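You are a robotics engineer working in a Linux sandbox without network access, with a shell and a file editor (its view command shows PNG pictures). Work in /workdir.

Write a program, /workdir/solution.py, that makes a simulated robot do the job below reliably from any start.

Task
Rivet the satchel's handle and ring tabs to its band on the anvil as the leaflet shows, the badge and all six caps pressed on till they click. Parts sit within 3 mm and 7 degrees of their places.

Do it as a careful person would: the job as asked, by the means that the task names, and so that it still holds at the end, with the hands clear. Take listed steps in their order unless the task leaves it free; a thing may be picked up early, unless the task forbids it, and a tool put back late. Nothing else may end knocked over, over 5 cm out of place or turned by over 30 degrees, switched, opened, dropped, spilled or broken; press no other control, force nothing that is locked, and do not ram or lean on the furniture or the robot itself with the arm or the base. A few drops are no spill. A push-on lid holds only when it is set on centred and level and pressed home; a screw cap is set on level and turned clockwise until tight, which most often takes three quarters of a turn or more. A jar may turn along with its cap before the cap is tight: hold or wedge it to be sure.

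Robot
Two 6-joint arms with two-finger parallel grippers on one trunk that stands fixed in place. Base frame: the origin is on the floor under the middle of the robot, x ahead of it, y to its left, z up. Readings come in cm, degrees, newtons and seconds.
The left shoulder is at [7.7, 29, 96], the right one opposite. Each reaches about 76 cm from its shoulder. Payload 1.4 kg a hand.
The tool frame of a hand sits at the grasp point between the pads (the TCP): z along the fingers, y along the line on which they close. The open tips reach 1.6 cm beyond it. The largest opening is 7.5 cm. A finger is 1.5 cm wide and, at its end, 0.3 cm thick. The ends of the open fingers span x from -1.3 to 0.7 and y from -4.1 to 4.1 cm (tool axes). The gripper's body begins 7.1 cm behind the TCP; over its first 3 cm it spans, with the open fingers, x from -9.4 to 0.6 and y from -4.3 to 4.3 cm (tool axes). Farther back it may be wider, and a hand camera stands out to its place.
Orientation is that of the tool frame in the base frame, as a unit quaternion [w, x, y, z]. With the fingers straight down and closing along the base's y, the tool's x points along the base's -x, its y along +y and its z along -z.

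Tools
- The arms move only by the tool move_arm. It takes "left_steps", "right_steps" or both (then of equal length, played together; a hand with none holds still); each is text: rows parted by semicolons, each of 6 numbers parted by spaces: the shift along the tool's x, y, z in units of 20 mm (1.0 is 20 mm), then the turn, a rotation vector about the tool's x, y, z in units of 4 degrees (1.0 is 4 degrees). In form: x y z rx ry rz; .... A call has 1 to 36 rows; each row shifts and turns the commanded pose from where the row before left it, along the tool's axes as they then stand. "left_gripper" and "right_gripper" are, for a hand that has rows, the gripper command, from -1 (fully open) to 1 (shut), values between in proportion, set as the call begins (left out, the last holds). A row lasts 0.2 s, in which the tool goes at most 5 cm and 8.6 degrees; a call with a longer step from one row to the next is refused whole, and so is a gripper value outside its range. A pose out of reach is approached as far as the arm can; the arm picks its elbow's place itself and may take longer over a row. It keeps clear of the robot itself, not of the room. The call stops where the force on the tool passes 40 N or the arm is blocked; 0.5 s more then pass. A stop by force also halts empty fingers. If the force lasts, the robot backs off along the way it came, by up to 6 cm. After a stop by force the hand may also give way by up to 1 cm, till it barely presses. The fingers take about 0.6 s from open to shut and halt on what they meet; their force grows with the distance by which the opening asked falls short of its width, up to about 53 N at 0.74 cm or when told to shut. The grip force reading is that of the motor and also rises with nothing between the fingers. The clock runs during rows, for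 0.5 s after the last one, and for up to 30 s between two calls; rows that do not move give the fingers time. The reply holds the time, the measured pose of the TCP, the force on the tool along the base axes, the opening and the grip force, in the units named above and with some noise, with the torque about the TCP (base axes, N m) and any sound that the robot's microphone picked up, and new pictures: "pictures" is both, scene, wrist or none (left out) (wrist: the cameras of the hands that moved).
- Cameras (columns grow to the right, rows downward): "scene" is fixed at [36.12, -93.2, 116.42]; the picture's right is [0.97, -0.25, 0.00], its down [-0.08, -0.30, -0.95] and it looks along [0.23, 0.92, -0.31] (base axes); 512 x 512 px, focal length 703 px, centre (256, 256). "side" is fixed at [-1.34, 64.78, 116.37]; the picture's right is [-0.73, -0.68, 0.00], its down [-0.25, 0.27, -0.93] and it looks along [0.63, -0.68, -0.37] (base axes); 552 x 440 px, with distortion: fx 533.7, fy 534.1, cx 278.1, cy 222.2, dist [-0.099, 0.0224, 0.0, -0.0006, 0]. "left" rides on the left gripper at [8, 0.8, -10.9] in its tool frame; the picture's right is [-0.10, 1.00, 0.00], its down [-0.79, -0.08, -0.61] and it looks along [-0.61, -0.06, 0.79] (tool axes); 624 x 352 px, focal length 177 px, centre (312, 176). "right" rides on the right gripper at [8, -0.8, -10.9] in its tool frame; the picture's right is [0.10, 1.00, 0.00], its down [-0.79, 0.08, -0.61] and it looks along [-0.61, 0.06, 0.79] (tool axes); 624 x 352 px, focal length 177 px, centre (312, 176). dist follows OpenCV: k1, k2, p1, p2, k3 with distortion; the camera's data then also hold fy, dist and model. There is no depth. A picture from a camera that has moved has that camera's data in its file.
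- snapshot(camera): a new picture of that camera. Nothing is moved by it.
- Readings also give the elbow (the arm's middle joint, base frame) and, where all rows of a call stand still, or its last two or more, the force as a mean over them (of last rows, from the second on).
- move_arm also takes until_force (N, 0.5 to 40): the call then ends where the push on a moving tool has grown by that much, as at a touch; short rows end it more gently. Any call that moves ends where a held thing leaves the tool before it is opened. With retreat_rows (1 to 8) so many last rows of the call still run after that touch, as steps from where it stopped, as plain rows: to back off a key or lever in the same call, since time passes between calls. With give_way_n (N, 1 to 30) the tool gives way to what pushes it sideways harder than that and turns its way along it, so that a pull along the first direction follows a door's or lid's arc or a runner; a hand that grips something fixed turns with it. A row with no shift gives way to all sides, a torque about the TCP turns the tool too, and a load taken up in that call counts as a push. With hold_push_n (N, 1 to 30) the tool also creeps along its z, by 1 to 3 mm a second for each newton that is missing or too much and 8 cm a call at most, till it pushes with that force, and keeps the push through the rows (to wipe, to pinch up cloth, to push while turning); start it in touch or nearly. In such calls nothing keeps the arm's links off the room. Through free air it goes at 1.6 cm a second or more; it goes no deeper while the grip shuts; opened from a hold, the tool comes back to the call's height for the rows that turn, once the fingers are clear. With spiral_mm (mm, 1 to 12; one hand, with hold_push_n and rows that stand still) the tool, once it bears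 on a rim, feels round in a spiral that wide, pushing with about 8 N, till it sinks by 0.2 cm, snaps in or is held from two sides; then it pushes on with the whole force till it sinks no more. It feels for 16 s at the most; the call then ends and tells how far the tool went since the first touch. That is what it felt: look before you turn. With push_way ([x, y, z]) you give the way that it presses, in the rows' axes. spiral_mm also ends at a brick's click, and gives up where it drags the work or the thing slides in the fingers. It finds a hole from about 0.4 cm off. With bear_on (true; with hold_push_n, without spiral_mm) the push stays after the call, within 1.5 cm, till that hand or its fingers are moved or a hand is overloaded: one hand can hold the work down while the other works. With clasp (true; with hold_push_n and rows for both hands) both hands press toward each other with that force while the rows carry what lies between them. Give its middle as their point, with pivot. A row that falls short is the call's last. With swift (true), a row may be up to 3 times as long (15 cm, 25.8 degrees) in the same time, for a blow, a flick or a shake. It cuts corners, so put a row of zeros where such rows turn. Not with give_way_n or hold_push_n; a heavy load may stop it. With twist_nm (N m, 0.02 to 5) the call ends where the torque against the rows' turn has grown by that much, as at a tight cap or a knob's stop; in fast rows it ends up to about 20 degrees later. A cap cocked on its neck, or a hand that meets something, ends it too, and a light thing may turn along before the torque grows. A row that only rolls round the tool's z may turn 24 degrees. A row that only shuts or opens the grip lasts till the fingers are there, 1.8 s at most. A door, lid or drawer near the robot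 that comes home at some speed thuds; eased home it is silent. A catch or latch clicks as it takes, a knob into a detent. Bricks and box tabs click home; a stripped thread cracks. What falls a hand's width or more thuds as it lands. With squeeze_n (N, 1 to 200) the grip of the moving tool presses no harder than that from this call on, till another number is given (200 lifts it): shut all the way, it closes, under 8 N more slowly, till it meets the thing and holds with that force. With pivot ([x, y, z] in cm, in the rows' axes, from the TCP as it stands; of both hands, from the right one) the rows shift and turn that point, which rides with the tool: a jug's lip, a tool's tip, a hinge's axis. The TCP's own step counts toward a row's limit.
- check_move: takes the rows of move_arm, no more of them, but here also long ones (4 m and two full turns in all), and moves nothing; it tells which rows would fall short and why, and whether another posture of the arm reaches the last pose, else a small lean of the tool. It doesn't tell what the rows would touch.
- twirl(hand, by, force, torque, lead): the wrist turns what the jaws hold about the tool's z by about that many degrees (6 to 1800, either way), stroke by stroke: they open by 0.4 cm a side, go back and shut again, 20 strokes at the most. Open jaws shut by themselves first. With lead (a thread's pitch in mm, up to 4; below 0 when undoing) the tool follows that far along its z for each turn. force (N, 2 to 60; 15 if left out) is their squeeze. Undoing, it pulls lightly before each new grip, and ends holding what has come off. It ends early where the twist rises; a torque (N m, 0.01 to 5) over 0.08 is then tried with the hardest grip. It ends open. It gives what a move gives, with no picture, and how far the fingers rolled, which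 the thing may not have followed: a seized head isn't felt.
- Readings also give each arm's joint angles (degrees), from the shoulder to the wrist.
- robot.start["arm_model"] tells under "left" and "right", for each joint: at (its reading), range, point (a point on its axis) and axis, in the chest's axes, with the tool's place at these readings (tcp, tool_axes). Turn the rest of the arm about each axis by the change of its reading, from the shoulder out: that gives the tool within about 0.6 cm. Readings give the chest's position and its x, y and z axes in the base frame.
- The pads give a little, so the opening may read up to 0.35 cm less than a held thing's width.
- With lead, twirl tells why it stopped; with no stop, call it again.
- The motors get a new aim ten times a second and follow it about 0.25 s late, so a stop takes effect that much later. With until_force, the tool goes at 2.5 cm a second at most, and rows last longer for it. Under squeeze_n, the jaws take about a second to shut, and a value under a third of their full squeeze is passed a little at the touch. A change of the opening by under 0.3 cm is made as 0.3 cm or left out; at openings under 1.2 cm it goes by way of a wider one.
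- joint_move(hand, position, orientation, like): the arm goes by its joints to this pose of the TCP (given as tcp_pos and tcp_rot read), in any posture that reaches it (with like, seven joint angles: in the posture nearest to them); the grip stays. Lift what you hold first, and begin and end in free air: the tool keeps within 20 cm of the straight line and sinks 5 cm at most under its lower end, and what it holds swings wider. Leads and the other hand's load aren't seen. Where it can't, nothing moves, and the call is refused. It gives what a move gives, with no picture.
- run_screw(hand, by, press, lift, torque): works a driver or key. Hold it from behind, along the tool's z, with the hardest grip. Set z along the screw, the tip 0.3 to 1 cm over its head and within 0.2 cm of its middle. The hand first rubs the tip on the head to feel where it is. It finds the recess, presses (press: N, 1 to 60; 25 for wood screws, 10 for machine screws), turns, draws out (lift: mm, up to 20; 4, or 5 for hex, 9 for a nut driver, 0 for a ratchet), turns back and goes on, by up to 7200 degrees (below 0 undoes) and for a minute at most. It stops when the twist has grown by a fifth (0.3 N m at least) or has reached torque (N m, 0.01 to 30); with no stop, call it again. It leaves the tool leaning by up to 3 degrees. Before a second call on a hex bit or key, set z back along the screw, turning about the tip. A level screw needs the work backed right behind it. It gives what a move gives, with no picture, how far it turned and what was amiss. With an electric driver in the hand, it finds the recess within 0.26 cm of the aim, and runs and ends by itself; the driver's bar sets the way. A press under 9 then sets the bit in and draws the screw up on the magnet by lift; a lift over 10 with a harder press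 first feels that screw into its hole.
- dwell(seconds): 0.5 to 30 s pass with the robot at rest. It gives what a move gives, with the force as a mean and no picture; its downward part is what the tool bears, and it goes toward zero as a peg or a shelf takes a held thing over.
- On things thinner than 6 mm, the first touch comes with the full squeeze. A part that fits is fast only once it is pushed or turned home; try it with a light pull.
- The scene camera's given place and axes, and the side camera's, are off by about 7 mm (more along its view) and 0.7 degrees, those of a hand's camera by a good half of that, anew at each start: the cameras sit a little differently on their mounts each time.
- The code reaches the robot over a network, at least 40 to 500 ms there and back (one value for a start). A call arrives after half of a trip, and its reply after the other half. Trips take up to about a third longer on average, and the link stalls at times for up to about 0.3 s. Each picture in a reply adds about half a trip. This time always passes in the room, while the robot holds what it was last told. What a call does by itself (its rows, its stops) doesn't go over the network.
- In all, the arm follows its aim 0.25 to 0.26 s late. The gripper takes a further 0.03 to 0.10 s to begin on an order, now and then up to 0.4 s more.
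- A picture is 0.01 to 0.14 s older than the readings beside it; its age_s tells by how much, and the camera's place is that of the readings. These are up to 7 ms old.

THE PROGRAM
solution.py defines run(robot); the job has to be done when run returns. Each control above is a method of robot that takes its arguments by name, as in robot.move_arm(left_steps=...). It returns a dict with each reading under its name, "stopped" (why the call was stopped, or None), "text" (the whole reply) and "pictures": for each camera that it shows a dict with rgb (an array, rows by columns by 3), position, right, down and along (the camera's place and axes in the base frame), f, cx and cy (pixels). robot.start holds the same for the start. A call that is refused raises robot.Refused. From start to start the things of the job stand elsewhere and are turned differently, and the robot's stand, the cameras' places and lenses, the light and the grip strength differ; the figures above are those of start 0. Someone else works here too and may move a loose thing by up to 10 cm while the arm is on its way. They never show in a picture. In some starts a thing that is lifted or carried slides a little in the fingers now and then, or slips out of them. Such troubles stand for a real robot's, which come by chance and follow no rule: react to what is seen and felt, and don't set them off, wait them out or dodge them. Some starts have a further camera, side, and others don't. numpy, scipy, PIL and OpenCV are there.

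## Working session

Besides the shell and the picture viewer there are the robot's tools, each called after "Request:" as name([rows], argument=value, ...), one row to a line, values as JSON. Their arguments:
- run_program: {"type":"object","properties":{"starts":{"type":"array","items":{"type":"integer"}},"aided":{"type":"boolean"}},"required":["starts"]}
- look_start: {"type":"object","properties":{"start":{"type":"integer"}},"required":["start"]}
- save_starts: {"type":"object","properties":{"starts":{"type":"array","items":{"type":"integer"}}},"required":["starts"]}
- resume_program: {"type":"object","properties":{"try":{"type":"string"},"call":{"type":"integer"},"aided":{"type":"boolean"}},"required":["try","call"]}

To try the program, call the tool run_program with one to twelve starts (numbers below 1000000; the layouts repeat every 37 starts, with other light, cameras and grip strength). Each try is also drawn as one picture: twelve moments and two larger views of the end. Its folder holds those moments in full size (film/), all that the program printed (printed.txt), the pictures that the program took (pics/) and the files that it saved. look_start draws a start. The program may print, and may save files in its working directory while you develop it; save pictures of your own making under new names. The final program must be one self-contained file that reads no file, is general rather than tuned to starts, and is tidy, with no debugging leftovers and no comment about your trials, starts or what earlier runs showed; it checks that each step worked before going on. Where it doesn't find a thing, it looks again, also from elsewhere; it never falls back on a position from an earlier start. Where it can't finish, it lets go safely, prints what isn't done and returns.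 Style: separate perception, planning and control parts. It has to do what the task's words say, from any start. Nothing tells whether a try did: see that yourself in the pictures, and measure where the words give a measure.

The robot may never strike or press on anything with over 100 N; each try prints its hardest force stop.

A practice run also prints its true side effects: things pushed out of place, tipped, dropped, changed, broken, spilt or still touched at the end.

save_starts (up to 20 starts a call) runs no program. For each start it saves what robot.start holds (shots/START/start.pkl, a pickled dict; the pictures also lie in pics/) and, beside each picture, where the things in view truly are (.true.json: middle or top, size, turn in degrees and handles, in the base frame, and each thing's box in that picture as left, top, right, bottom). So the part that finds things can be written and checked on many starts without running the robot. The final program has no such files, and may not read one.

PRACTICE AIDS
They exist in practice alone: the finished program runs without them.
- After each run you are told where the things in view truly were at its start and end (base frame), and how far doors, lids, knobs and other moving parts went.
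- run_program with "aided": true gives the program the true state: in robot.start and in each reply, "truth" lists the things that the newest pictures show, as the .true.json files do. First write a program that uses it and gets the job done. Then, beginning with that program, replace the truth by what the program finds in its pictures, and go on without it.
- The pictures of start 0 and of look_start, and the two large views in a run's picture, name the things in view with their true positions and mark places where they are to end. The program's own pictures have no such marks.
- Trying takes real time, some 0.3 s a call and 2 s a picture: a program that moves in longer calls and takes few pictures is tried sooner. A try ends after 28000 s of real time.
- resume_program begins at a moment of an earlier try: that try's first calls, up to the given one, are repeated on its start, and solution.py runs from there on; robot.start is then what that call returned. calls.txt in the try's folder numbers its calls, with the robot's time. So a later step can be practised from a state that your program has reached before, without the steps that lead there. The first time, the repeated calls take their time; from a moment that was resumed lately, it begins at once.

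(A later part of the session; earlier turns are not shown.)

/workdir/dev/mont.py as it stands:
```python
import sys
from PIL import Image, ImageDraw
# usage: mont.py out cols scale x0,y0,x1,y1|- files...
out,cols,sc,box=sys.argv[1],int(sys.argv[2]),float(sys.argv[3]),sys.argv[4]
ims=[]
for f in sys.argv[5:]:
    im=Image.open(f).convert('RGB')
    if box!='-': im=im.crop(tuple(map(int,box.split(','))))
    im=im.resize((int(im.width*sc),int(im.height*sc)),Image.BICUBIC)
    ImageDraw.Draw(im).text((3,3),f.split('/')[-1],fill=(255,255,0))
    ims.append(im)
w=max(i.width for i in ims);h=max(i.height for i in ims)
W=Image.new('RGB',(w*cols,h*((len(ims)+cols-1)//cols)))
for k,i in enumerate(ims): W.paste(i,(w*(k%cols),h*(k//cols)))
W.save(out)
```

```bash
cd /workdir; cat > dev/base.py <<'E'
import numpy as np, pickle, os, sys, time
from scipy.spatial.transform import Rotation as Rot
np.set_printoptions(precision=3,suppress=True,linewidth=170)
def q2R(q): return Rot.from_quat([q[1],q[2],q[3],q[0]]).as_matrix()
def rot(ax,deg): return Rot.from_euler(ax,deg,degrees=True).as_matrix()
def rvec(R): return np.degrees(Rot.from_matrix(R).as_rotvec())
def down(yaw=0,tilt=0,side=0):
    "yaw: heading of -x; tilt>0: fingers point forward; side: about tool x"
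    return rot('z',yaw)@np.diag([-1.,1,-1])@rot('y',-tilt)@rot('x',side)
LIM=np.array([[-148,173],[-88,118],[14,175],[-88,88],[2,178],[-118,118]])
def ik(h,p,R):
    s=1 if h=='right' else -1
    W=np.array(p)-16.63*R[:,2]-4.40*R[:,0]-[5.98,-30*s,96.01]
    ph=np.arctan2(W[1],W[0]); r=np.array([np.cos(ph),np.sin(ph),0]); n=np.array([-r[1],r[0],0])
    z=R[:,2]; al=np.arctan2(z@r,z[2])%(2*np.pi); be=np.arcsin(z@n)
    a5=-np.cos(al)*r+np.sin(al)*np.array([0,0,1.])
    rho=np.arctan2(np.cross(-a5,R[:,0])@z,-a5@R[:,0])
    u=W@r-2-7.4*np.sin(al); v=W[2]-7.4*np.cos(al); D=np.hypot(u,v)
    c=(D*D-26.4**2-25.224**2)/(2*26.4*25.224)
    if c>1: return None
    e=np.arccos(max(c,-1)); q2=np.arctan2(u,v)-np.arctan2(25.224*np.sin(e),26.4+25.224*np.cos(e))
    q3=e+np.radians(13.76)
    return np.degrees([s*ph,q2,q3,al-q2-q3,np.pi/2-s*be,s*rho])
def margin(h,p,R):
    q=ik(h,p,R)
    if q is None: return -99
    return min(np.min(q-LIM[:,0]),np.min(LIM[:,1]-q))
LOG=[]
class Arm:
    def __init__(s,robot,h):
        s.r=robot; s.h=h; s.upd(robot.start); s.cp=s.p.copy(); s.cR=s.R.copy()
    def upd(s,o):
        s.o=o; s.p=np.array(o[s.h+'_tcp_pos']); s.R=q2R(o[s.h+'_tcp_rot'])
    def sync(s): s.cp=s.p.copy(); s.cR=s.R.copy()
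    def rows(s,p,R,step=3.,ang=7.,n=1):
        d=np.array(p,float)-s.cp; w=Rot.from_matrix(s.cR.T@R).as_rotvec()
        n=int(max(n,np.ceil(np.linalg.norm(d)/step),np.ceil(np.degrees(np.linalg.norm(w))/ang)))
        out=[]
        for i in range(n):
            out.append(list(s.cR.T@d/n/2)+list(np.degrees(w)/n/4))
            s.cR=s.cR@Rot.from_rotvec(w/n).as_matrix()
            if margin(s.h,s.cp+d*(i+1)/n,s.cR)<0: print('  !! unreachable row',i,n,ik(s.h,s.cp+d*(i+1)/n,s.cR))
        s.cp=np.array(p,float)
        return out
    def send(s,rows,grip=None,**kw):
        a={s.h+'_steps':';'.join(' '.join('%.5f'%v for v in r) for r in rows)}
        if grip is not None: a[s.h+'_gripper']=grip
        o=s.r.move_arm(**a,**kw); s.upd(o)
        LOG.append(dict(h=s.h,cp=s.cp.copy(),cR=s.cR.copy(),o=o,kw=kw,grip=grip))
        if 'out of reach' in o['text']: print('  !!',[l for l in o['text'].split('\n') if 'reach' in l]); s.sync()
        return o
    def go(s,p,R,grip=None,step=3.,n=1,hold=0,**kw):
        return s.send(s.rows(p,R,step,n=n)+[[0]*6]*hold,grip,**kw)
    def show(s,tag=''):
        o=s.o;h=s.h
        print(tag,'t',o['time_s'],'cmd',s.cp.round(2),'err',(s.p-s.cp).round(2),'rot',rvec(s.R@s.cR.T).round(2),'F',o[h+'_ft_force'],'w',o[h+'_grip_width'],o[h+'_grasp_force'],o['stopped'])
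def save(): pickle.dump(LOG,open('log.pkl','wb'))
E
python3 - <<'E'
import sys; sys.path.insert(0,'dev')
from base import *
L=pickle.load(open('runs/004_start0/log.pkl','rb'))
for e in L[::2]:
    h=e['h'];o=e['o'];q=np.array(o[h+'_joint angles'])[[0,1,3,4,5,6]]
    print(q,ik(h,o[h+'_tcp_pos'],q2R(o[h+'_tcp_rot']))-q)
for z in (75,78,82,88):
  for tilt in (0,10,20,30,35,45):
    print('z',z,'tilt',tilt,[ (yaw,max(d for d in np.arange(20,80,.5) if margin('right',[6+d,-30,z],down(yaw,tilt))>1 or d==20)) for yaw in (0,30,60,90,110)], 'radial lean, roll 90:', max(d for d in np.arange(20,80,.5) if margin('right',[6+d,-30,z],down(0,tilt)@rot('z',90))>1 or d==20))
E
```

```text
[-19.1  -5.4 105.2  80.   90.4 -19. ] [-0.053  0.021 -0.095  0.054 -0.113 -0.039]
[23.9 40.8 53.7 85.2 89.7 24. ] [ 0.039  0.049 -0.16   0.015 -0.026 -0.06 ]
[21.1 63.1 27.9 88.6 89.7 21.3] [ 0.008  0.284 -0.648  0.278 -0.003  0.039]
[20.3 70.4 29.4 80.2 89.7 20.4] [-0.022  0.072 -0.216  0.024 -0.022 -0.007]
[22.  75.8 18.6 84.7 89.7 22.1] [-0.03   1.962 -3.927  2.013  0.027 -0.013]
[23.  77.2 16.1 86.1 89.9 10.5] [ 0.025  0.376 -0.688  0.298  0.046  0.009]
[ 25.   58.6  54.1  67.3  90.2 -32.8] [ 0.04  -0.041 -0.023 -0.066  0.021  0.043]
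[ 17.4  32.9  84.2  42.  112.2  44.9] [ 0.031  0.058 -0.097  0.072 -0.002  0.007]
[  8.2  58.9  31.2  73.6 103.   38.7] [ 0.05  -0.049  0.19  -0.138  0.04   0.013]
z 75 tilt 0 [(0, np.float64(49.0)), (30, np.float64(49.5)), (60, np.float64(51.0)), (90, np.float64(53.0)), (110, np.float64(54.5))] radial lean, roll 90: 53.0
z 75 tilt 10 [(0, np.float64(53.0)), (30, np.float64(53.0)), (60, np.float64(53.0)), (90, np.float64(53.0)), (110, np.float64(53.5))] radial lean, roll 90: 57.5
z 75 tilt 20 [(0, np.float64(57.5)), (30, np.float64(57.0)), (60, np.float64(55.5)), (90, np.float64(53.0)), (110, np.float64(51.5))] radial lean, roll 90: 61.5
z 75 tilt 30 [(0, np.float64(61.5)), (30, np.float64(60.5)), (60, np.float64(57.0)), (90, np.float64(52.5)), (110, np.float64(20.0))] radial lean, roll 90: 65.0
z 75 tilt 35 [(0, np.float64(63.5)), (30, np.float64(62.0)), (60, np.float64(58.0)), (90, np.float64(52.5)), (110, np.float64(20.0))] radial lean, roll 90: 67.0
z 75 tilt 45 [(0, np.float64(67.0)), (30, np.float64(65.5)), (60, np.float64(60.0)), (90, np.float64(51.5)), (110, np.float64(20.0))] radial lean, roll 90: 70.0
z 78 tilt 0 [(0, np.float64(48.5)), (30, np.float64(49.0)), (60, np.float64(50.5)), (90, np.float64(53.0)), (110, np.float64(54.5))] radial lean, roll 90: 53.0
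z 78 tilt 10 [(0, np.float64(53.0)), (30, np.float64(53.0)), (60, np.float64(53.0)), (90, np.float64(53.0)), (110, np.float64(53.0))] radial lean, roll 90: 57.0
z 78 tilt 20 [(0, np.float64(57.0)), (30, np.float64(56.5)), (60, np.float64(55.0)), (90, np.float64(53.0)), (110, np.float64(51.5))] radial lean, roll 90: 61.0
z 78 tilt 30 [(0, np.float64(61.5)), (30, np.float64(60.0)), (60, np.float64(57.0)), (90, np.float64(52.5)), (110, np.float64(20.0))] radial lean, roll 90: 65.0
z 78 tilt 35 [(0, np.float64(63.5)), (30, np.float64(62.0)), (60, np.float64(58.0)), (90, np.float64(52.0)), (110, np.float64(20.0))] radial lean, roll 90: 67.0
z 78 tilt 45 [(0, np.float64(67.0)), (30, np.float64(65.5)), (60, np.float64(59.5)), (90, np.float64(51.0)), (110, np.float64(20.0))] radial lean, roll 90: 70.0
z 82 tilt 0 [(0, np.float64(48.0)), (30, np.float64(48.5)), (60, np.float64(50.0)), (90, np.float64(52.0)), (110, np.float64(53.5))] radial lean, roll 90: 52.0
z 82 tilt 10 [(0, np.float64(52.0)), (30, np.float64(52.0)), (60, np.float64(52.0)), (90, np.float64(52.5)), (110, np.float64(52.0))] radial lean, roll 90: 56.5
z 82 tilt 20 [(0, np.float64(56.5)), (30, np.float64(56.0)), (60, np.float64(54.5)), (90, np.float64(52.0)), (110, np.float64(50.0))] radial lean, roll 90: 60.5
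z 82 tilt 30 [(0, np.float64(61.0)), (30, np.float64(59.5)), (60, np.float64(56.5)), (90, np.float64(51.5)), (110, np.float64(20.0))] radial lean, roll 90: 64.5
z 82 tilt 35 [(0, np.float64(63.0)), (30, np.float64(61.5)), (60, np.float64(57.5)), (90, np.float64(51.5)), (110, np.float64(20.0))] radial lean, roll 90: 66.5
z 82 tilt 45 [(0, np.float64(67.0)), (30, np.float64(65.0)), (60, np.float64(59.0)), (90, np.float64(50.5)), (110, np.float64(20.0))] radial lean, roll 90: 70.0
z 88 tilt 0 [(0, np.float64(46.0)), (30, np.float64(46.5)), (60, np.float64(48.0)), (90, np.float64(50.0)), (110, np.float64(51.5))] radial lean, roll 90: 50.0
z 88 tilt 10 [(0, np.float64(50.5)), (30, np.float64(50.5)), (60, np.float64(50.5)), (90, np.float64(50.0)), (110, np.float64(49.5))] radial lean, roll 90: 55.0
z 88 tilt 20 [(0, np.float64(55.0)), (30, np.float64(54.5)), (60, np.float64(52.5)), (90, np.float64(50.0)), (110, np.float64(47.0))] radial lean, roll 90: 59.5
z 88 tilt 30 [(0, np.float64(59.5)), (30, np.float64(58.0)), (60, np.float64(55.0)), (90, np.float64(49.5)), (110, np.float64(20.0))] radial lean, roll 90: 63.5
z 88 tilt 35 [(0, np.float64(61.5)), (30, np.float64(60.0)), (60, np.float64(56.0)), (90, np.float64(49.0)), (110, np.float64(20.0))] radial lean, roll 90: 65.5
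z 88 tilt 45 [(0, np.float64(66.0)), (30, np.float64(64.0)), (60, np.float64(58.0)), (90, np.float64(47.5)), (110, np.float64(20.0))] radial lean, roll 90: 69.5
```

```bash
cd /workdir; cat dev/base.py > solution.py; cat >> solution.py <<'E'
def tour(a,poses):
    for x,y,z,yaw,tilt,*rest in poses:
        R=down(yaw,tilt,rest[0] if rest else 0)
        if margin(a.h,[x,y,z],R)<1: print('skip',x,y,z,yaw,tilt); continue
        a.go([x,y,z],R,pictures='wrist',hold=1); a.show()
def run(robot):
    a=Arm(robot,'right'); l=Arm(robot,'left')
    l.go([25,38,100],down())
    tour(a,[(40,-20,92,0,0),(40,-10,88,30,0),(45,-5,86,40,-10),(45,-5,86,-20,0),(50,-8,84,0,10),(52,-9,80,0,15),(55,-9,80,0,30),(57,-7,80,30,30),
      (53,0,81,30,25),(52,5,82,40,30),(49,0,82,90,10),(45,3,81,60,10),(47,5,80,20,30),(58,-15,80,0,20),(62,-20,79,0,30),(66,-20,79,10,36),(60,-24,78,0,20),(60,-24,78,40,30),
      (58,-14,90,0,35),(62,-14,92,10,50),(58,-10,98,15,55),(50,-20,90,-40,10),(40,-25,84,-60,0),(35,-22,80,0,0),(35,-15,80,60,0),(35,-15,80,100,0),(30,-20,90,0,-15),(30,-20,90,0,0,20),(30,-20,90,0,0,-20),(26,-40,96,0,0)])
    tour(l,[(40,25,92,0,0),(45,25,86,0,0),(50,25,84,0,10),(50,25,82,10,10),(56,25,81,10,25),(50,27,82,-80,0),(48,27,81,-80,20),(45,18,81,-20,10),(44,13,80,-10,25),(42,14,80,-60,10),(42,5,81,-60,10),(43,3,81,-30,25),(45,3,80,-30,33),
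      (52,10,81,-20,20),(54,10,80,0,30),(56,8,80,-20,33),(50,8,83,-90,15),(50,8,83,-90,0,-15),(60,10,84,-20,35),(63,10,85,-20,45),(60,10,95,-25,50),(40,15,90,-45,0),(30,15,90,-90,0),(30,25,90,40,0),(28,30,98,0,0)])
    # small steps
    a.go([40,-20,90],down(0,10)); a.show()
    for ax in range(3):
        for d in [.03]*8+[-.03]*8:
            a.go(a.cp+np.eye(3)[ax]*d,a.cR); a.show('s%d'%ax)
    save()
E
```

```text
(no output)
```

Request:
run_program(starts=[0])

```text
start 0: the program ran to its end; ended at 174 s after 104 calls; force stops 0; side effects: none; picture: runs/005_start0/film.png
truly, at the start (base frame, cm): stiffening strip middle [53.3, 29.8, 76.1], turned 10.0 degrees; leather band middle [54.5, 23.2, 76.2], turned 10.0 degrees; rivet post middle [62.4, -20.1, 74.8], turned 134.0 degrees; rivet post middle [44.4, -18.9, 74.8], turned -88.0 degrees; rivet post middle [56.7, -24.3, 74.4], turned -106.0 degrees; rivet post middle [60.8, -13.7, 74.8], turned -179.0 degrees; rivet post middle [34.7, -8.2, 74.8], turned 99.0 degrees; rivet post middle [66.5, -17.4, 74.8], turned -147.0 degrees; leather handle middle [69.7, 3.1, 76.7], turned 72.0 degrees; ring tab middle [39.9, 12.7, 75.5], turned -160.0 degrees; ring tab middle [57.7, 5.5, 75.5], turned 96.0 degrees; rivet cap middle [69.0, -24.1, 74.5], turned -178.0 degrees; rivet cap middle [48.4, 8.0, 74.6], turned -87.0 degrees; rivet cap middle [33.7, -24.8, 74.5], turned -141.0 degrees; rivet cap middle [47.6, 2.9, 74.5], turned 72.0 degrees; rivet cap middle [61.2, -6.9, 74.5], turned -24.0 degrees
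truly, at the end (base frame, cm): stiffening strip middle [53.3, 29.8, 76.1], turned 10.0 degrees; leather band middle [54.5, 23.2, 76.2], turned 10.0 degrees; rivet post middle [62.4, -20.1, 74.8], turned 134.0 degrees; rivet post middle [44.4, -18.9, 74.8], turned -88.0 degrees; rivet post middle [56.7, -24.3, 74.4], turned -106.0 degrees; rivet post middle [60.8, -13.7, 74.8], turned -179.0 degrees; rivet post middle [34.7, -8.2, 74.8], turned 99.0 degrees; rivet post middle [66.5, -17.4, 74.8], turned -147.0 degrees; leather handle middle [69.7, 3.1, 76.7], turned 72.0 degrees; ring tab middle [39.9, 12.7, 75.5], turned -160.0 degrees; ring tab middle [57.7, 5.5, 75.5], turned 96.0 degrees; rivet cap middle [69.0, -24.1, 74.5], turned -178.0 degrees; rivet cap middle [48.4, 8.0, 74.6], turned -87.0 degrees; rivet cap middle [33.7, -24.8, 74.5], turned -141.0 degrees; rivet cap middle [47.6, 2.9, 74.5], turned 72.0 degrees; rivet cap middle [61.2, -6.9, 74.5], turned -24.0 degrees
88  90.  ] err [-0.14  0.09 -0.07] rot [-0.02  0.24  0.23] F [-0.3, -0.1, 0.9] w 7.51 0.2 None
s1 t 155.4 cmd [ 40.   -19.91  90.  ] err [-0.14  0.12 -0.07] rot [-0.02  0.24  0.23] F [-0.2, 0.0, 0.6] w 7.51 0.0 None
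s1 t 156.4 cmd [ 40.   -19.94  90.  ] err [-0.14  0.15 -0.07] rot [-0.02  0.24  0.23] F [0.7, 0.9, 0.0] w 7.51 0.1 None
s1 t 157.3 cmd [ 40.   -19.97  90.  ] err [-0.13  0.13 -0.06] rot [-0.02  0.24  0.23] F [0.7, 0.3, -0.2] w 7.51 0.0 None
s1 t 158.3 cmd [ 40. -20.  90.] err [-0.12  0.13 -0.06] rot [-0.02  0.24  0.23] F [0.1, 0.8, -0.1] w 7.51 0.0 None
s2 t 159.2 cmd [ 40.   -20.    90.03] err [-0.12  0.13 -0.09] rot [-0.02  0.24  0.23] F [-0.5, 0.5, -0.7] w 7.51 0.1 None
s2 t 160.2 cmd [ 40.   -20.    90.06] err [-0.12  0.13 -0.11] rot [-0.02  0.24  0.23] F [0.3, -0.2, -0.2] w 7.51 0.1 None
s2 t 161.1 cmd [ 40.   -20.    90.09] err [-0.14  0.17 -0.1 ] rot [-0.03  0.24  0.34] F [0.8, 0.8, 0.1] w 7.51 0.1 None
s2 t 162.1 cmd [ 40.   -20.    90.12] err [-0.14  0.16 -0.14] rot [-0.03  0.24  0.34] F [0.8, -0.5, 0.3] w 7.51 0.1 None
s2 t 163.0 cmd [ 40.   -20.    90.15] err [-0.13  0.17 -0.16] rot [-0.03  0.24  0.34] F [0.7, 0.6, -0.3] w 7.51 0.1 None
s2 t 164.0 cmd [ 40.   -20.    90.18] err [-0.11  0.19 -0.2 ] rot [-0.03  0.24  0.34] F [-0.5, 0.8, 0.5] w 7.51 0.0 None
s2 t 164.9 cmd [ 40.   -20.    90.21] err [-0.1   0.19 -0.22] rot [-0.03  0.24  0.34] F [-0.1, 0.2, 0.3] w 7.51 0.1 None
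s2 t 165.9 cmd [ 40.   -20.    90.24] err [-0.06  0.18 -0.13] rot [-0.03  0.24  0.34] F [0.4, -1.0, -0.7] w 7.51 0.1 None
s2 t 166.9 cmd [ 40.   -20.    90.21] err [-0.04  0.13 -0.1 ] rot [-0.02  0.24  0.23] F [-0.2, 0.2, -0.6] w 7.51 0.1 None
s2 t 167.8 cmd [ 40.   -20.    90.18] err [-0.05  0.16 -0.08] rot [-0.03  0.24  0.34] F [-1.4, -0.5, -0.8] w 7.51 0.1 None
s2 t 168.7 cmd [ 40.   -20.    90.15] err [-0.04  0.16 -0.05] rot [-0.03  0.24  0.34] F [-0.1, -0.3, -1.1] w 7.51 0.0 None
s2 t 169.7 cmd [ 40.   -20.    90.12] err [-0.01  0.18 -0.02] rot [0.08 0.24 0.35] F [0.3, 0.2, 0.0] w 7.51 0.1 None
s2 t 170.7 cmd [ 40.   -20.    90.09] err [-0.02  0.14  0.02] rot [0.09 0.24 0.24] F [2.0, 1.7, 1.5] w 7.51 0.0 None
s2 t 171.6 cmd [ 40.   -20.    90.06] err [-0.1   0.12 -0.09] rot [-0.03  0.24  0.34] F [0.8, -0.1, 0.3] w 7.51 0.1 None
s2 t 172.5 cmd [ 40.   -20.    90.03] err [-0.1   0.12 -0.06] rot [-0.03  0.24  0.34] F [1.1, -0.2, 0.9] w 7.51 0.2 None
s2 t 173.5 cmd [ 40. -20.  90.] err [-0.04  0.11 -0.03] rot [-0.02  0.24  0.23] F [0.1, 0.9, 0.1] w 7.51 0.1 None
```

```bash
cd /workdir; cut -c1-120 runs/005_start0/printed.txt | head -95; ls runs/005_start0/pics/*.png | tr '\n' ' ' | sed 's#runs/005_start0/pics/##g'
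```

```text
 t 5.8 cmd [ 40. -20.  92.] err [ 0.12 -0.07  0.21] rot [ 0.34 -0.23 -0.11] F [1.1, -0.8, 0.4] w 7.51 0.0 None
 t 7.9 cmd [ 40. -10.  88.] err [-0.09 -0.07  0.1 ] rot [-0.11 -0.03 -0.09] F [-1.3, -1.0, 0.7] w 7.51 0.0 None
skip 45 -5 86 40 -10
 t 10.5 cmd [45. -5. 86.] err [ 0.02 -0.01  0.18] rot [ 0.23 -0.04  0.08] F [-0.4, -1.2, 1.0] w 7.51 0.2 None
 t 12.4 cmd [50. -8. 84.] err [0.06 0.15 0.06] rot [0.11 0.13 0.01] F [3.3, 1.4, -0.7] w 7.51 0.0 None
 t 13.9 cmd [52. -9. 80.] err [-0.04  0.2   0.01] rot [0.   0.18 0.  ] F [-2.8, -1.0, 0.0] w 7.51 0.0 None
 t 15.6 cmd [55. -9. 80.] err [-0.03  0.05 -0.18] rot [ 0.14  0.82 -0.08] F [-0.1, 0.3, -0.1] w 7.51 0.1 None
 t 17.7 cmd [57. -7. 80.] err [0.19 0.19 0.28] rot [ 0.1  -0.58 -0.25] F [-1.1, -1.4, -0.2] w 7.51 0.0 None
 t 19.4 cmd [53.  0. 81.] err [0.02 0.05 0.29] rot [ 0.25 -0.3   0.31] F [-1.5, -1.4, 0.5] w 7.51 0.1 None
 t 20.8 cmd [52.  5. 82.] err [-0.13 -0.14  0.01] rot [-0.16  0.21  0.06] F [-1.9, -1.8, 0.5] w 7.51 0.1 None
 t 23.8 cmd [49.  0. 82.] err [0.06 0.06 0.14] rot [ 0.23 -0.16 -0.01] F [-1.7, -1.7, 1.0] w 7.51 0.1 None
 t 25.9 cmd [45.  3. 81.] err [-0.05 -0.08 -0.25] rot [-0.    0.33 -0.  ] F [2.2, 1.8, -0.5] w 7.51 0.0 None
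 t 28.4 cmd [47.  5. 80.] err [-0.23 -0.03 -0.26] rot [-0.16  0.54  0.26] F [2.9, 2.9, -1.3] w 7.51 0.0 None
 t 31.1 cmd [ 58. -15.  80.] err [-0.01 -0.09  0.18] rot [ 0.04 -0.39 -0.23] F [-0.7, -1.3, -0.2] w 7.51 0.0 None
 t 32.8 cmd [ 62. -20.  79.] err [-0.21 -0.2  -0.43] rot [-0.3   0.68 -0.2 ] F [0.7, 0.3, -0.6] w 7.51 0.1 None
 t 34.2 cmd [ 66. -20.  79.] err [-0.18  0.02  0.1 ] rot [-0.1  -0.04 -0.02] F [-0.6, 0.5, 0.1] w 7.51 0.1 None
 t 36.0 cmd [ 60. -24.  78.] err [-0.11  0.15 -0.02] rot [-0.04  0.3   0.23] F [-4.3, -0.2, 0.5] w 7.51 0.0 None
 t 38.3 cmd [ 60. -24.  78.] err [-0.12  0.07 -0.29] rot [0.01 0.39 0.13] F [2.4, -0.3, -0.1] w 7.51 0.0 None
 t 40.6 cmd [ 58. -14.  90.] err [-0.34 -0.11 -0.44] rot [-0.32  0.45  0.26] F [1.2, 1.0, -0.2] w 7.51 0.0 None
 t 42.2 cmd [ 62. -14.  92.] err [-0.39 -0.09 -0.47] rot [-0.31  0.75 -0.24] F [0.1, -0.7, 0.4] w 7.51 0.1 None
 t 44.0 cmd [ 58. -10.  98.] err [-0.02 -0.01 -0.21] rot [-0.05  0.11  0.01] F [0.7, -0.6, 0.1] w 7.51 0.0 None
 t 47.0 cmd [ 50. -20.  90.] err [-0.08 -0.08  0.02] rot [-0.07 -0.11  0.07] F [-2.0, 0.5, -0.6] w 7.51 0.1 None
 t 49.1 cmd [ 40. -25.  84.] err [-0.16 -0.33 -0.18] rot [-0.23  0.53  0.1 ] F [-0.7, 0.6, -0.9] w 7.51 0.0 None
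 t 52.0 cmd [ 35. -22.  80.] err [-0.07  0.01  0.06] rot [0.11 0.23 0.  ] F [-1.3, -0.6, 0.0] w 7.51 0.1 None
 t 54.9 cmd [ 35. -15.  80.] err [0.05 0.09 0.06] rot [ 0.21 -0.14  0.1 ] F [1.6, 0.8, -0.5] w 7.51 0.0 None
 t 57.1 cmd [ 35. -15.  80.] err [-0.14  0.   -0.16] rot [-0.35  0.29 -0.18] F [1.3, 0.3, -0.3] w 7.51 0.1 None
 t 61.2 cmd [ 30. -20.  90.] err [-0.06  0.13 -0.07] rot [-0.3   0.4   0.39] F [0.8, 0.7, 0.4] w 7.51 0.1 None
 t 63.1 cmd [ 30. -20.  90.] err [ 0.03 -0.04 -0.01] rot [-0.04  0.15  0.21] F [-0.4, 0.3, -0.2] w 7.51 0.1 None
 t 65.3 cmd [ 30. -20.  90.] err [0.05 0.1  0.03] rot [-0.19  0.07  0.25] F [0.1, 0.7, -0.9] w 7.51 0.1 None
 t 68.0 cmd [ 26. -40.  96.] err [-0.1  -0.08  0.16] rot [0.23 0.23 0.34] F [-0.7, -0.3, -0.6] w 7.51 0.0 None
 t 70.7 cmd [40. 25. 92.] err [-0.14  0.25  0.04] rot [-0.34 -0.23  0.  ] F [-1.1, -0.7, -0.4] w 7.51 0.1 None
 t 72.4 cmd [45. 25. 86.] err [-0.27 -0.08  0.3 ] rot [-0.34 -0.11  0.11] F [-0.8, -0.6, -0.4] w 7.51 0.0 None
 t 73.8 cmd [50. 25. 84.] err [-0.05 -0.04  0.3 ] rot [-0.13  0.13  0.22] F [1.6, -1.0, -0.1] w 7.51 0.0 None
 t 75.3 cmd [50. 25. 82.] err [ 0.06 -0.14  0.24] rot [-0.15 -0.03 -0.34] F [0.1, -0.1, 0.0] w 7.51 0.1 None
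 t 77.0 cmd [56. 25. 81.] err [0.09 0.28 0.32] rot [-0.14 -0.07  0.2 ] F [-0.2, -0.1, 0.2] w 7.51 0.0 None
 t 80.8 cmd [50. 27. 82.] err [-0.03  0.03 -0.05] rot [-0.35  0.29  0.39] F [-0.3, 0.4, 0.1] w 7.51 0.2 None
 t 82.5 cmd [48. 27. 81.] err [-0.26 -0.02 -0.03] rot [0.35 0.31 0.  ] F [2.2, -0.5, -0.4] w 7.51 0.0 None
 t 85.4 cmd [45. 18. 81.] err [-0.03  0.01  0.03] rot [-0.01 -0.02  0.22] F [-2.8, 0.3, 0.5] w 7.51 0.0 None
 t 87.0 cmd [44. 13. 80.] err [ 0.    0.15 -0.15] rot [0.22 0.4  0.16] F [1.0, 1.4, -0.5] w 7.51 0.0 None
 t 89.7 cmd [42. 14. 80.] err [0.18 0.1  0.06] rot [ 0.16 -0.28  0.31] F [0.3, 0.0, 0.7] w 7.51 0.1 None
 t 91.7 cmd [42.  5. 81.] err [0.11 0.18 0.21] rot [-0.03 -0.19 -0.12] F [-1.2, 0.7, 0.5] w 7.51 0.0 None
 t 93.8 cmd [43.  3. 81.] err [ 0.04  0.21 -0.23] rot [ 0.03  0.49 -0.06] F [0.1, 0.2, -0.3] w 7.51 0.0 None
 t 95.3 cmd [45.  3. 80.] err [ 0.02 -0.06 -0.24] rot [ 0.39  0.3  -0.01] F [0.9, -0.7, 0.1] w 7.51 0.0 None
 t 97.2 cmd [52. 10. 81.] err [ 0.26 -0.16  0.14] rot [-0.19 -0.31  0.22] F [-1.1, 0.1, 0.9] w 7.51 0.1 None
 t 99.0 cmd [54. 10. 80.] err [ 0.09  0.1  -0.34] rot [0.11 0.45 0.03] F [0.5, -0.7, -0.4] w 7.51 0.0 None
 t 100.7 cmd [56.  8. 80.] err [-0.01 -0.03  0.13] rot [-0.05 -0.26  0.54] F [-0.1, 0.8, -1.0] w 7.51 0.0 None
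 t 103.9 cmd [50.  8. 83.] err [-0.08  0.08  0.02] rot [ 0.05 -0.12  0.34] F [-1.9, 2.1, -0.2] w 7.51 0.1 None
 t 105.8 cmd [50.  8. 83.] err [-0.01  0.26 -0.46] rot [0.47 0.7  0.14] F [0.9, -0.1, -0.3] w 7.51 0.1 None
 t 109.1 cmd [60. 10. 84.] err [0.13 0.02 0.08] rot [0.28 0.1  0.04] F [-5.0, 1.5, -0.5] w 7.51 0.1 None
 t 110.5 cmd [63. 10. 85.] err [ 0.17  0.12 -0.39] rot [0.37 0.45 0.06] F [-2.3, 0.8, 0.0] w 7.51 0.0 None
 t 112.4 cmd [60. 10. 95.] err [ 0.36  0.12 -0.35] rot [0.34 0.57 0.51] F [1.4, -0.1, -0.8] w 7.51 0.0 None
 t 115.1 cmd [40. 15. 90.] err [0.23 0.04 0.3 ] rot [-0.45 -0.19  0.48] F [-0.5, -0.5, 0.5] w 7.51 0.1 None
 t 117.6 cmd [30. 15. 90.] err [ 0.06  0.   -0.1 ] rot [0.24 0.24 0.32] F [-0.5, 0.4, -0.3] w 7.51 0.1 None
 t 122.4 cmd [30. 25. 90.] err [ 0.12 -0.02 -0.06] rot [-0.08  0.22 -0.12] F [0.2, 0.3, -0.5] w 7.51 0.0 None
 t 124.7 cmd [28. 30. 98.] err [-0.05 -0.11 -0.12] rot [0.11 0.23 0.11] F [0.2, -0.5, -0.6] w 7.51 0.1 None
 t 127.4 cmd [ 40. -20.  90.] err [-0.08  0.04  0.19] rot [-0.04  0.24  0.46] F [-0.9, -0.3, 0.2] w 7.51 0.0 None
s0 t 128.3 cmd [ 40.03 -20.    90.  ] err [-0.1   0.02  0.2 ] rot [-0.04  0.24  0.46] F [-0.6, 0.1, 0.2] w 7.51 0.1 None
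s0 t 129.3 cmd [ 40.06 -20.    90.  ] err [0.01 0.06 0.16] rot [-0.04  0.24  0.46] F [0.0, -0.3, -0.9] w 7.51 0.1 None
s0 t 130.3 cmd [ 40.09 -20.    90.  ] err [-0.02  0.07  0.16] rot [-0.04  0.24  0.46] F [-1.5, -0.5, -0.8] w 7.51 0.0 No
s0 t 131.2 cmd [ 40.12 -20.    90.  ] err [-0.03 -0.05  0.18] rot [0.08 0.24 0.35] F [0.8, 1.1, 0.4] w 7.51 0.1 None
s0 t 132.2 cmd [ 40.15 -20.    90.  ] err [-0.08  0.11  0.16] rot [0.07 0.24 0.47] F [-0.4, 0.0, 0.2] w 7.51 0.0 None
s0 t 133.2 cmd [ 40.18 -20.    90.  ] err [-0.11  0.11  0.16] rot [0.07 0.24 0.47] F [-1.5, -1.0, 0.4] w 7.51 0.0 None
s0 t 134.1 cmd [ 40.21 -20.    90.  ] err [-0.13  0.08  0.15] rot [0.07 0.24 0.47] F [0.1, -0.2, -0.1] w 7.51 0.1 None
s0 t 135.1 cmd [ 40.24 -20.    90.  ] err [-0.1   0.1   0.11] rot [0.07 0.24 0.47] F [0.8, 0.7, 0.5] w 7.51 0.0 None
s0 t 136.1 cmd [ 40.21 -20.    90.  ] err [-0.08  0.14  0.11] rot [0.07 0.24 0.47] F [-0.9, 0.6, 0.3] w 7.51 0.0 None
s0 t 137.0 cmd [ 40.18 -20.    90.  ] err [-0.05  0.14  0.11] rot [0.07 0.24 0.47] F [0.8, -0.2, 0.3] w 7.51 0.0 None
s0 t 138.0 cmd [ 40.15 -20.    90.  ] err [-0.03  0.14  0.11] rot [0.07 0.24 0.47] F [-0.3, 0.4, -0.8] w 7.51 0.1 None
s0 t 138.9 cmd [ 40.12 -20.    90.  ] err [-0.11  0.09 -0.01] rot [-0.04  0.36  0.46] F [0.5, -0.4, -0.2] w 7.51 0.1 Non
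s0 t 139.9 cmd [ 40.09 -20.    90.  ] err [-0.09  0.11 -0.01] rot [-0.04  0.36  0.46] F [-0.1, -0.2, -0.4] w 7.51 0.0 No
s0 t 140.9 cmd [ 40.06 -20.    90.  ] err [-0.06  0.11 -0.01] rot [-0.04  0.36  0.46] F [1.0, 0.0, 0.3] w 7.51 0.2 None
s0 t 141.8 cmd [ 40.03 -20.    90.  ] err [-0.15  0.15 -0.09] rot [-0.04  0.48  0.46] F [0.2, 0.8, 0.2] w 7.51 0.1 None
s0 t 142.8 cmd [ 40. -20.  90.] err [-0.12  0.14 -0.1 ] rot [-0.04  0.48  0.46] F [0.2, -0.5, 0.5] w 7.51 0.1 None
s1 t 143.8 cmd [ 40.   -19.97  90.  ] err [-0.11  0.01 -0.07] rot [-0.03  0.24  0.34] F [1.4, 1.2, 0.6] w 7.51 0.1 None
s1 t 144.8 cmd [ 40.   -19.94  90.  ] err [-0.11  0.03 -0.11] rot [-0.03  0.36  0.34] F [-0.5, -0.4, -0.1] w 7.51 0.2 No
s1 t 145.7 cmd [ 40.   -19.91  90.  ] err [-0.1  -0.01 -0.11] rot [-0.03  0.36  0.34] F [-0.2, -0.5, -0.3] w 7.51 0.1 No
s1 t 146.6 cmd [ 40.   -19.88  90.  ] err [-0.1  -0.04 -0.1 ] rot [-0.03  0.36  0.34] F [0.1, -0.5, 0.4] w 7.51 0.0 None
s1 t 147.6 cmd [ 40.   -19.85  90.  ] err [-0.12 -0.01 -0.1 ] rot [-0.03  0.36  0.34] F [0.3, -0.6, -0.3] w 7.51 0.0 Non
s1 t 148.6 cmd [ 40.   -19.82  90.  ] err [-0.14  0.01 -0.08] rot [-0.03  0.36  0.34] F [-1.1, 0.1, -0.2] w 7.51 0.1 Non
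s1 t 149.6 cmd [ 40.   -19.79  90.  ] err [-0.14 -0.02 -0.08] rot [-0.03  0.24  0.34] F [0.3, 0.2, -0.8] w 7.51 0.0 None
s1 t 150.6 cmd [ 40.   -19.76  90.  ] err [-0.15  0.01 -0.09] rot [-0.03  0.24  0.34] F [-0.2, -0.5, -0.4] w 7.51 0.1 No
s1 t 151.5 cmd [ 40.   -19.79  90.  ] err [-0.15  0.03 -0.08] rot [-0.03  0.24  0.34] F [-0.3, -1.1, -0.3] w 7.51 0.0 No
s1 t 152.5 cmd [ 40.   -19.82  90.  ] err [-0.15  0.06 -0.08] rot [-0.03  0.24  0.34] F [-0.2, -0.8, -0.9] w 7.51 0.0 No
s1 t 153.5 cmd [ 40.   -19.85  90.  ] err [-0.16  0.06 -0.06] rot [-0.03  0.36  0.34] F [-0.5, -1.3, 0.1] w 7.51 0.0 Non
s1 t 154.4 cmd [ 40.   -19.88  90.  ] err [-0.14  0.09 -0.07] rot [-0.02  0.24  0.23] F [-0.3, -0.1, 0.9] w 7.51 0.2 Non
s1 t 155.4 cmd [ 40.   -19.91  90.  ] err [-0.14  0.12 -0.07] rot [-0.02  0.24  0.23] F [-0.2, 0.0, 0.6] w 7.51 0.0 None
s1 t 156.4 cmd [ 40.   -19.94  90.  ] err [-0.14  0.15 -0.07] rot [-0.02  0.24  0.23] F [0.7, 0.9, 0.0] w 7.51 0.1 None
s1 t 157.3 cmd [ 40.   -19.97  90.  ] err [-0.13  0.13 -0.06] rot [-0.02  0.24  0.23] F [0.7, 0.3, -0.2] w 7.51 0.0 None
s1 t 158.3 cmd [ 40. -20.  90.] err [-0.12  0.13 -0.06] rot [-0.02  0.24  0.23] F [0.1, 0.8, -0.1] w 7.51 0.0 None
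s2 t 159.2 cmd [ 40.   -20.    90.03] err [-0.12  0.13 -0.09] rot [-0.02  0.24  0.23] F [-0.5, 0.5, -0.7] w 7.51 0.1 Non
s2 t 160.2 cmd [ 40.   -20.    90.06] err [-0.12  0.13 -0.11] rot [-0.02  0.24  0.23] F [0.3, -0.2, -0.2] w 7.51 0.1 Non
s2 t 161.1 cmd [ 40.   -20.    90.09] err [-0.14  0.17 -0.1 ] rot [-0.03  0.24  0.34] F [0.8, 0.8, 0.1] w 7.51 0.1 None
s2 t 162.1 cmd [ 40.   -20.    90.12] err [-0.14  0.16 -0.14] rot [-0.03  0.24  0.34] F [0.8, -0.5, 0.3] w 7.51 0.1 None
s2 t 163.0 cmd [ 40.   -20.    90.15] err [-0.13  0.17 -0.16] rot [-0.03  0.24  0.34] F [0.7, 0.6, -0.3] w 7.51 0.1 None
s2 t 164.0 cmd [ 40.   -20.    90.18] err [-0.11  0.19 -0.2 ] rot [-0.03  0.24  0.34] F [-0.5, 0.8, 0.5] w 7.51 0.0 None
s2 t 164.9 cmd [ 40.   -20.    90.21] err [-0.1   0.19 -0.22] rot [-0.03  0.24  0.34] F [-0.1, 0.2, 0.3] w 7.51 0.1 None
000_left.png 000_right.png 000_scene.png 000_side.png 002_right.png 004_right.png 005_right.png 006_right.png 008_right.png 009_right.png 010_right.png 012_right.png 013_right.png 014_right.png 016_right.png 017_right.png 018_right.png 020_right.png 021_right.png 022_right.png 023_right.png 025_right.png 026_right.png 027_right.png 029_right.png 030_right.png 032_right.png 033_right.png 035_right.png 036_right.png 038_right.png 039_right.png 040_right.png 042_left.png 043_left.png 044_left.png 046_left.png 047_left.png 048_left.png 050_left.png 051_left.png 052_left.png 054_left.png 055_left.png 056_left.png 058_left.png 059_left.png 060_left.png 062_left.png 063_left.png 064_left.png 066_left.png 067_left.png 068_left.png 070_left.png 071_left.png 072_left.png 074_left.png 
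```

```bash
cd /workdir; python3 dev/mont.py tmp/a.png 2 1.5 - runs/005_start0/pics/0{08,09,13,14,21,23}_right.png;  python3 dev/mont.py tmp/b.png 2 1.5 - runs/005_start0/pics/0{46,48,52,54,58,67}_left.png
```

```text
(no output)
```

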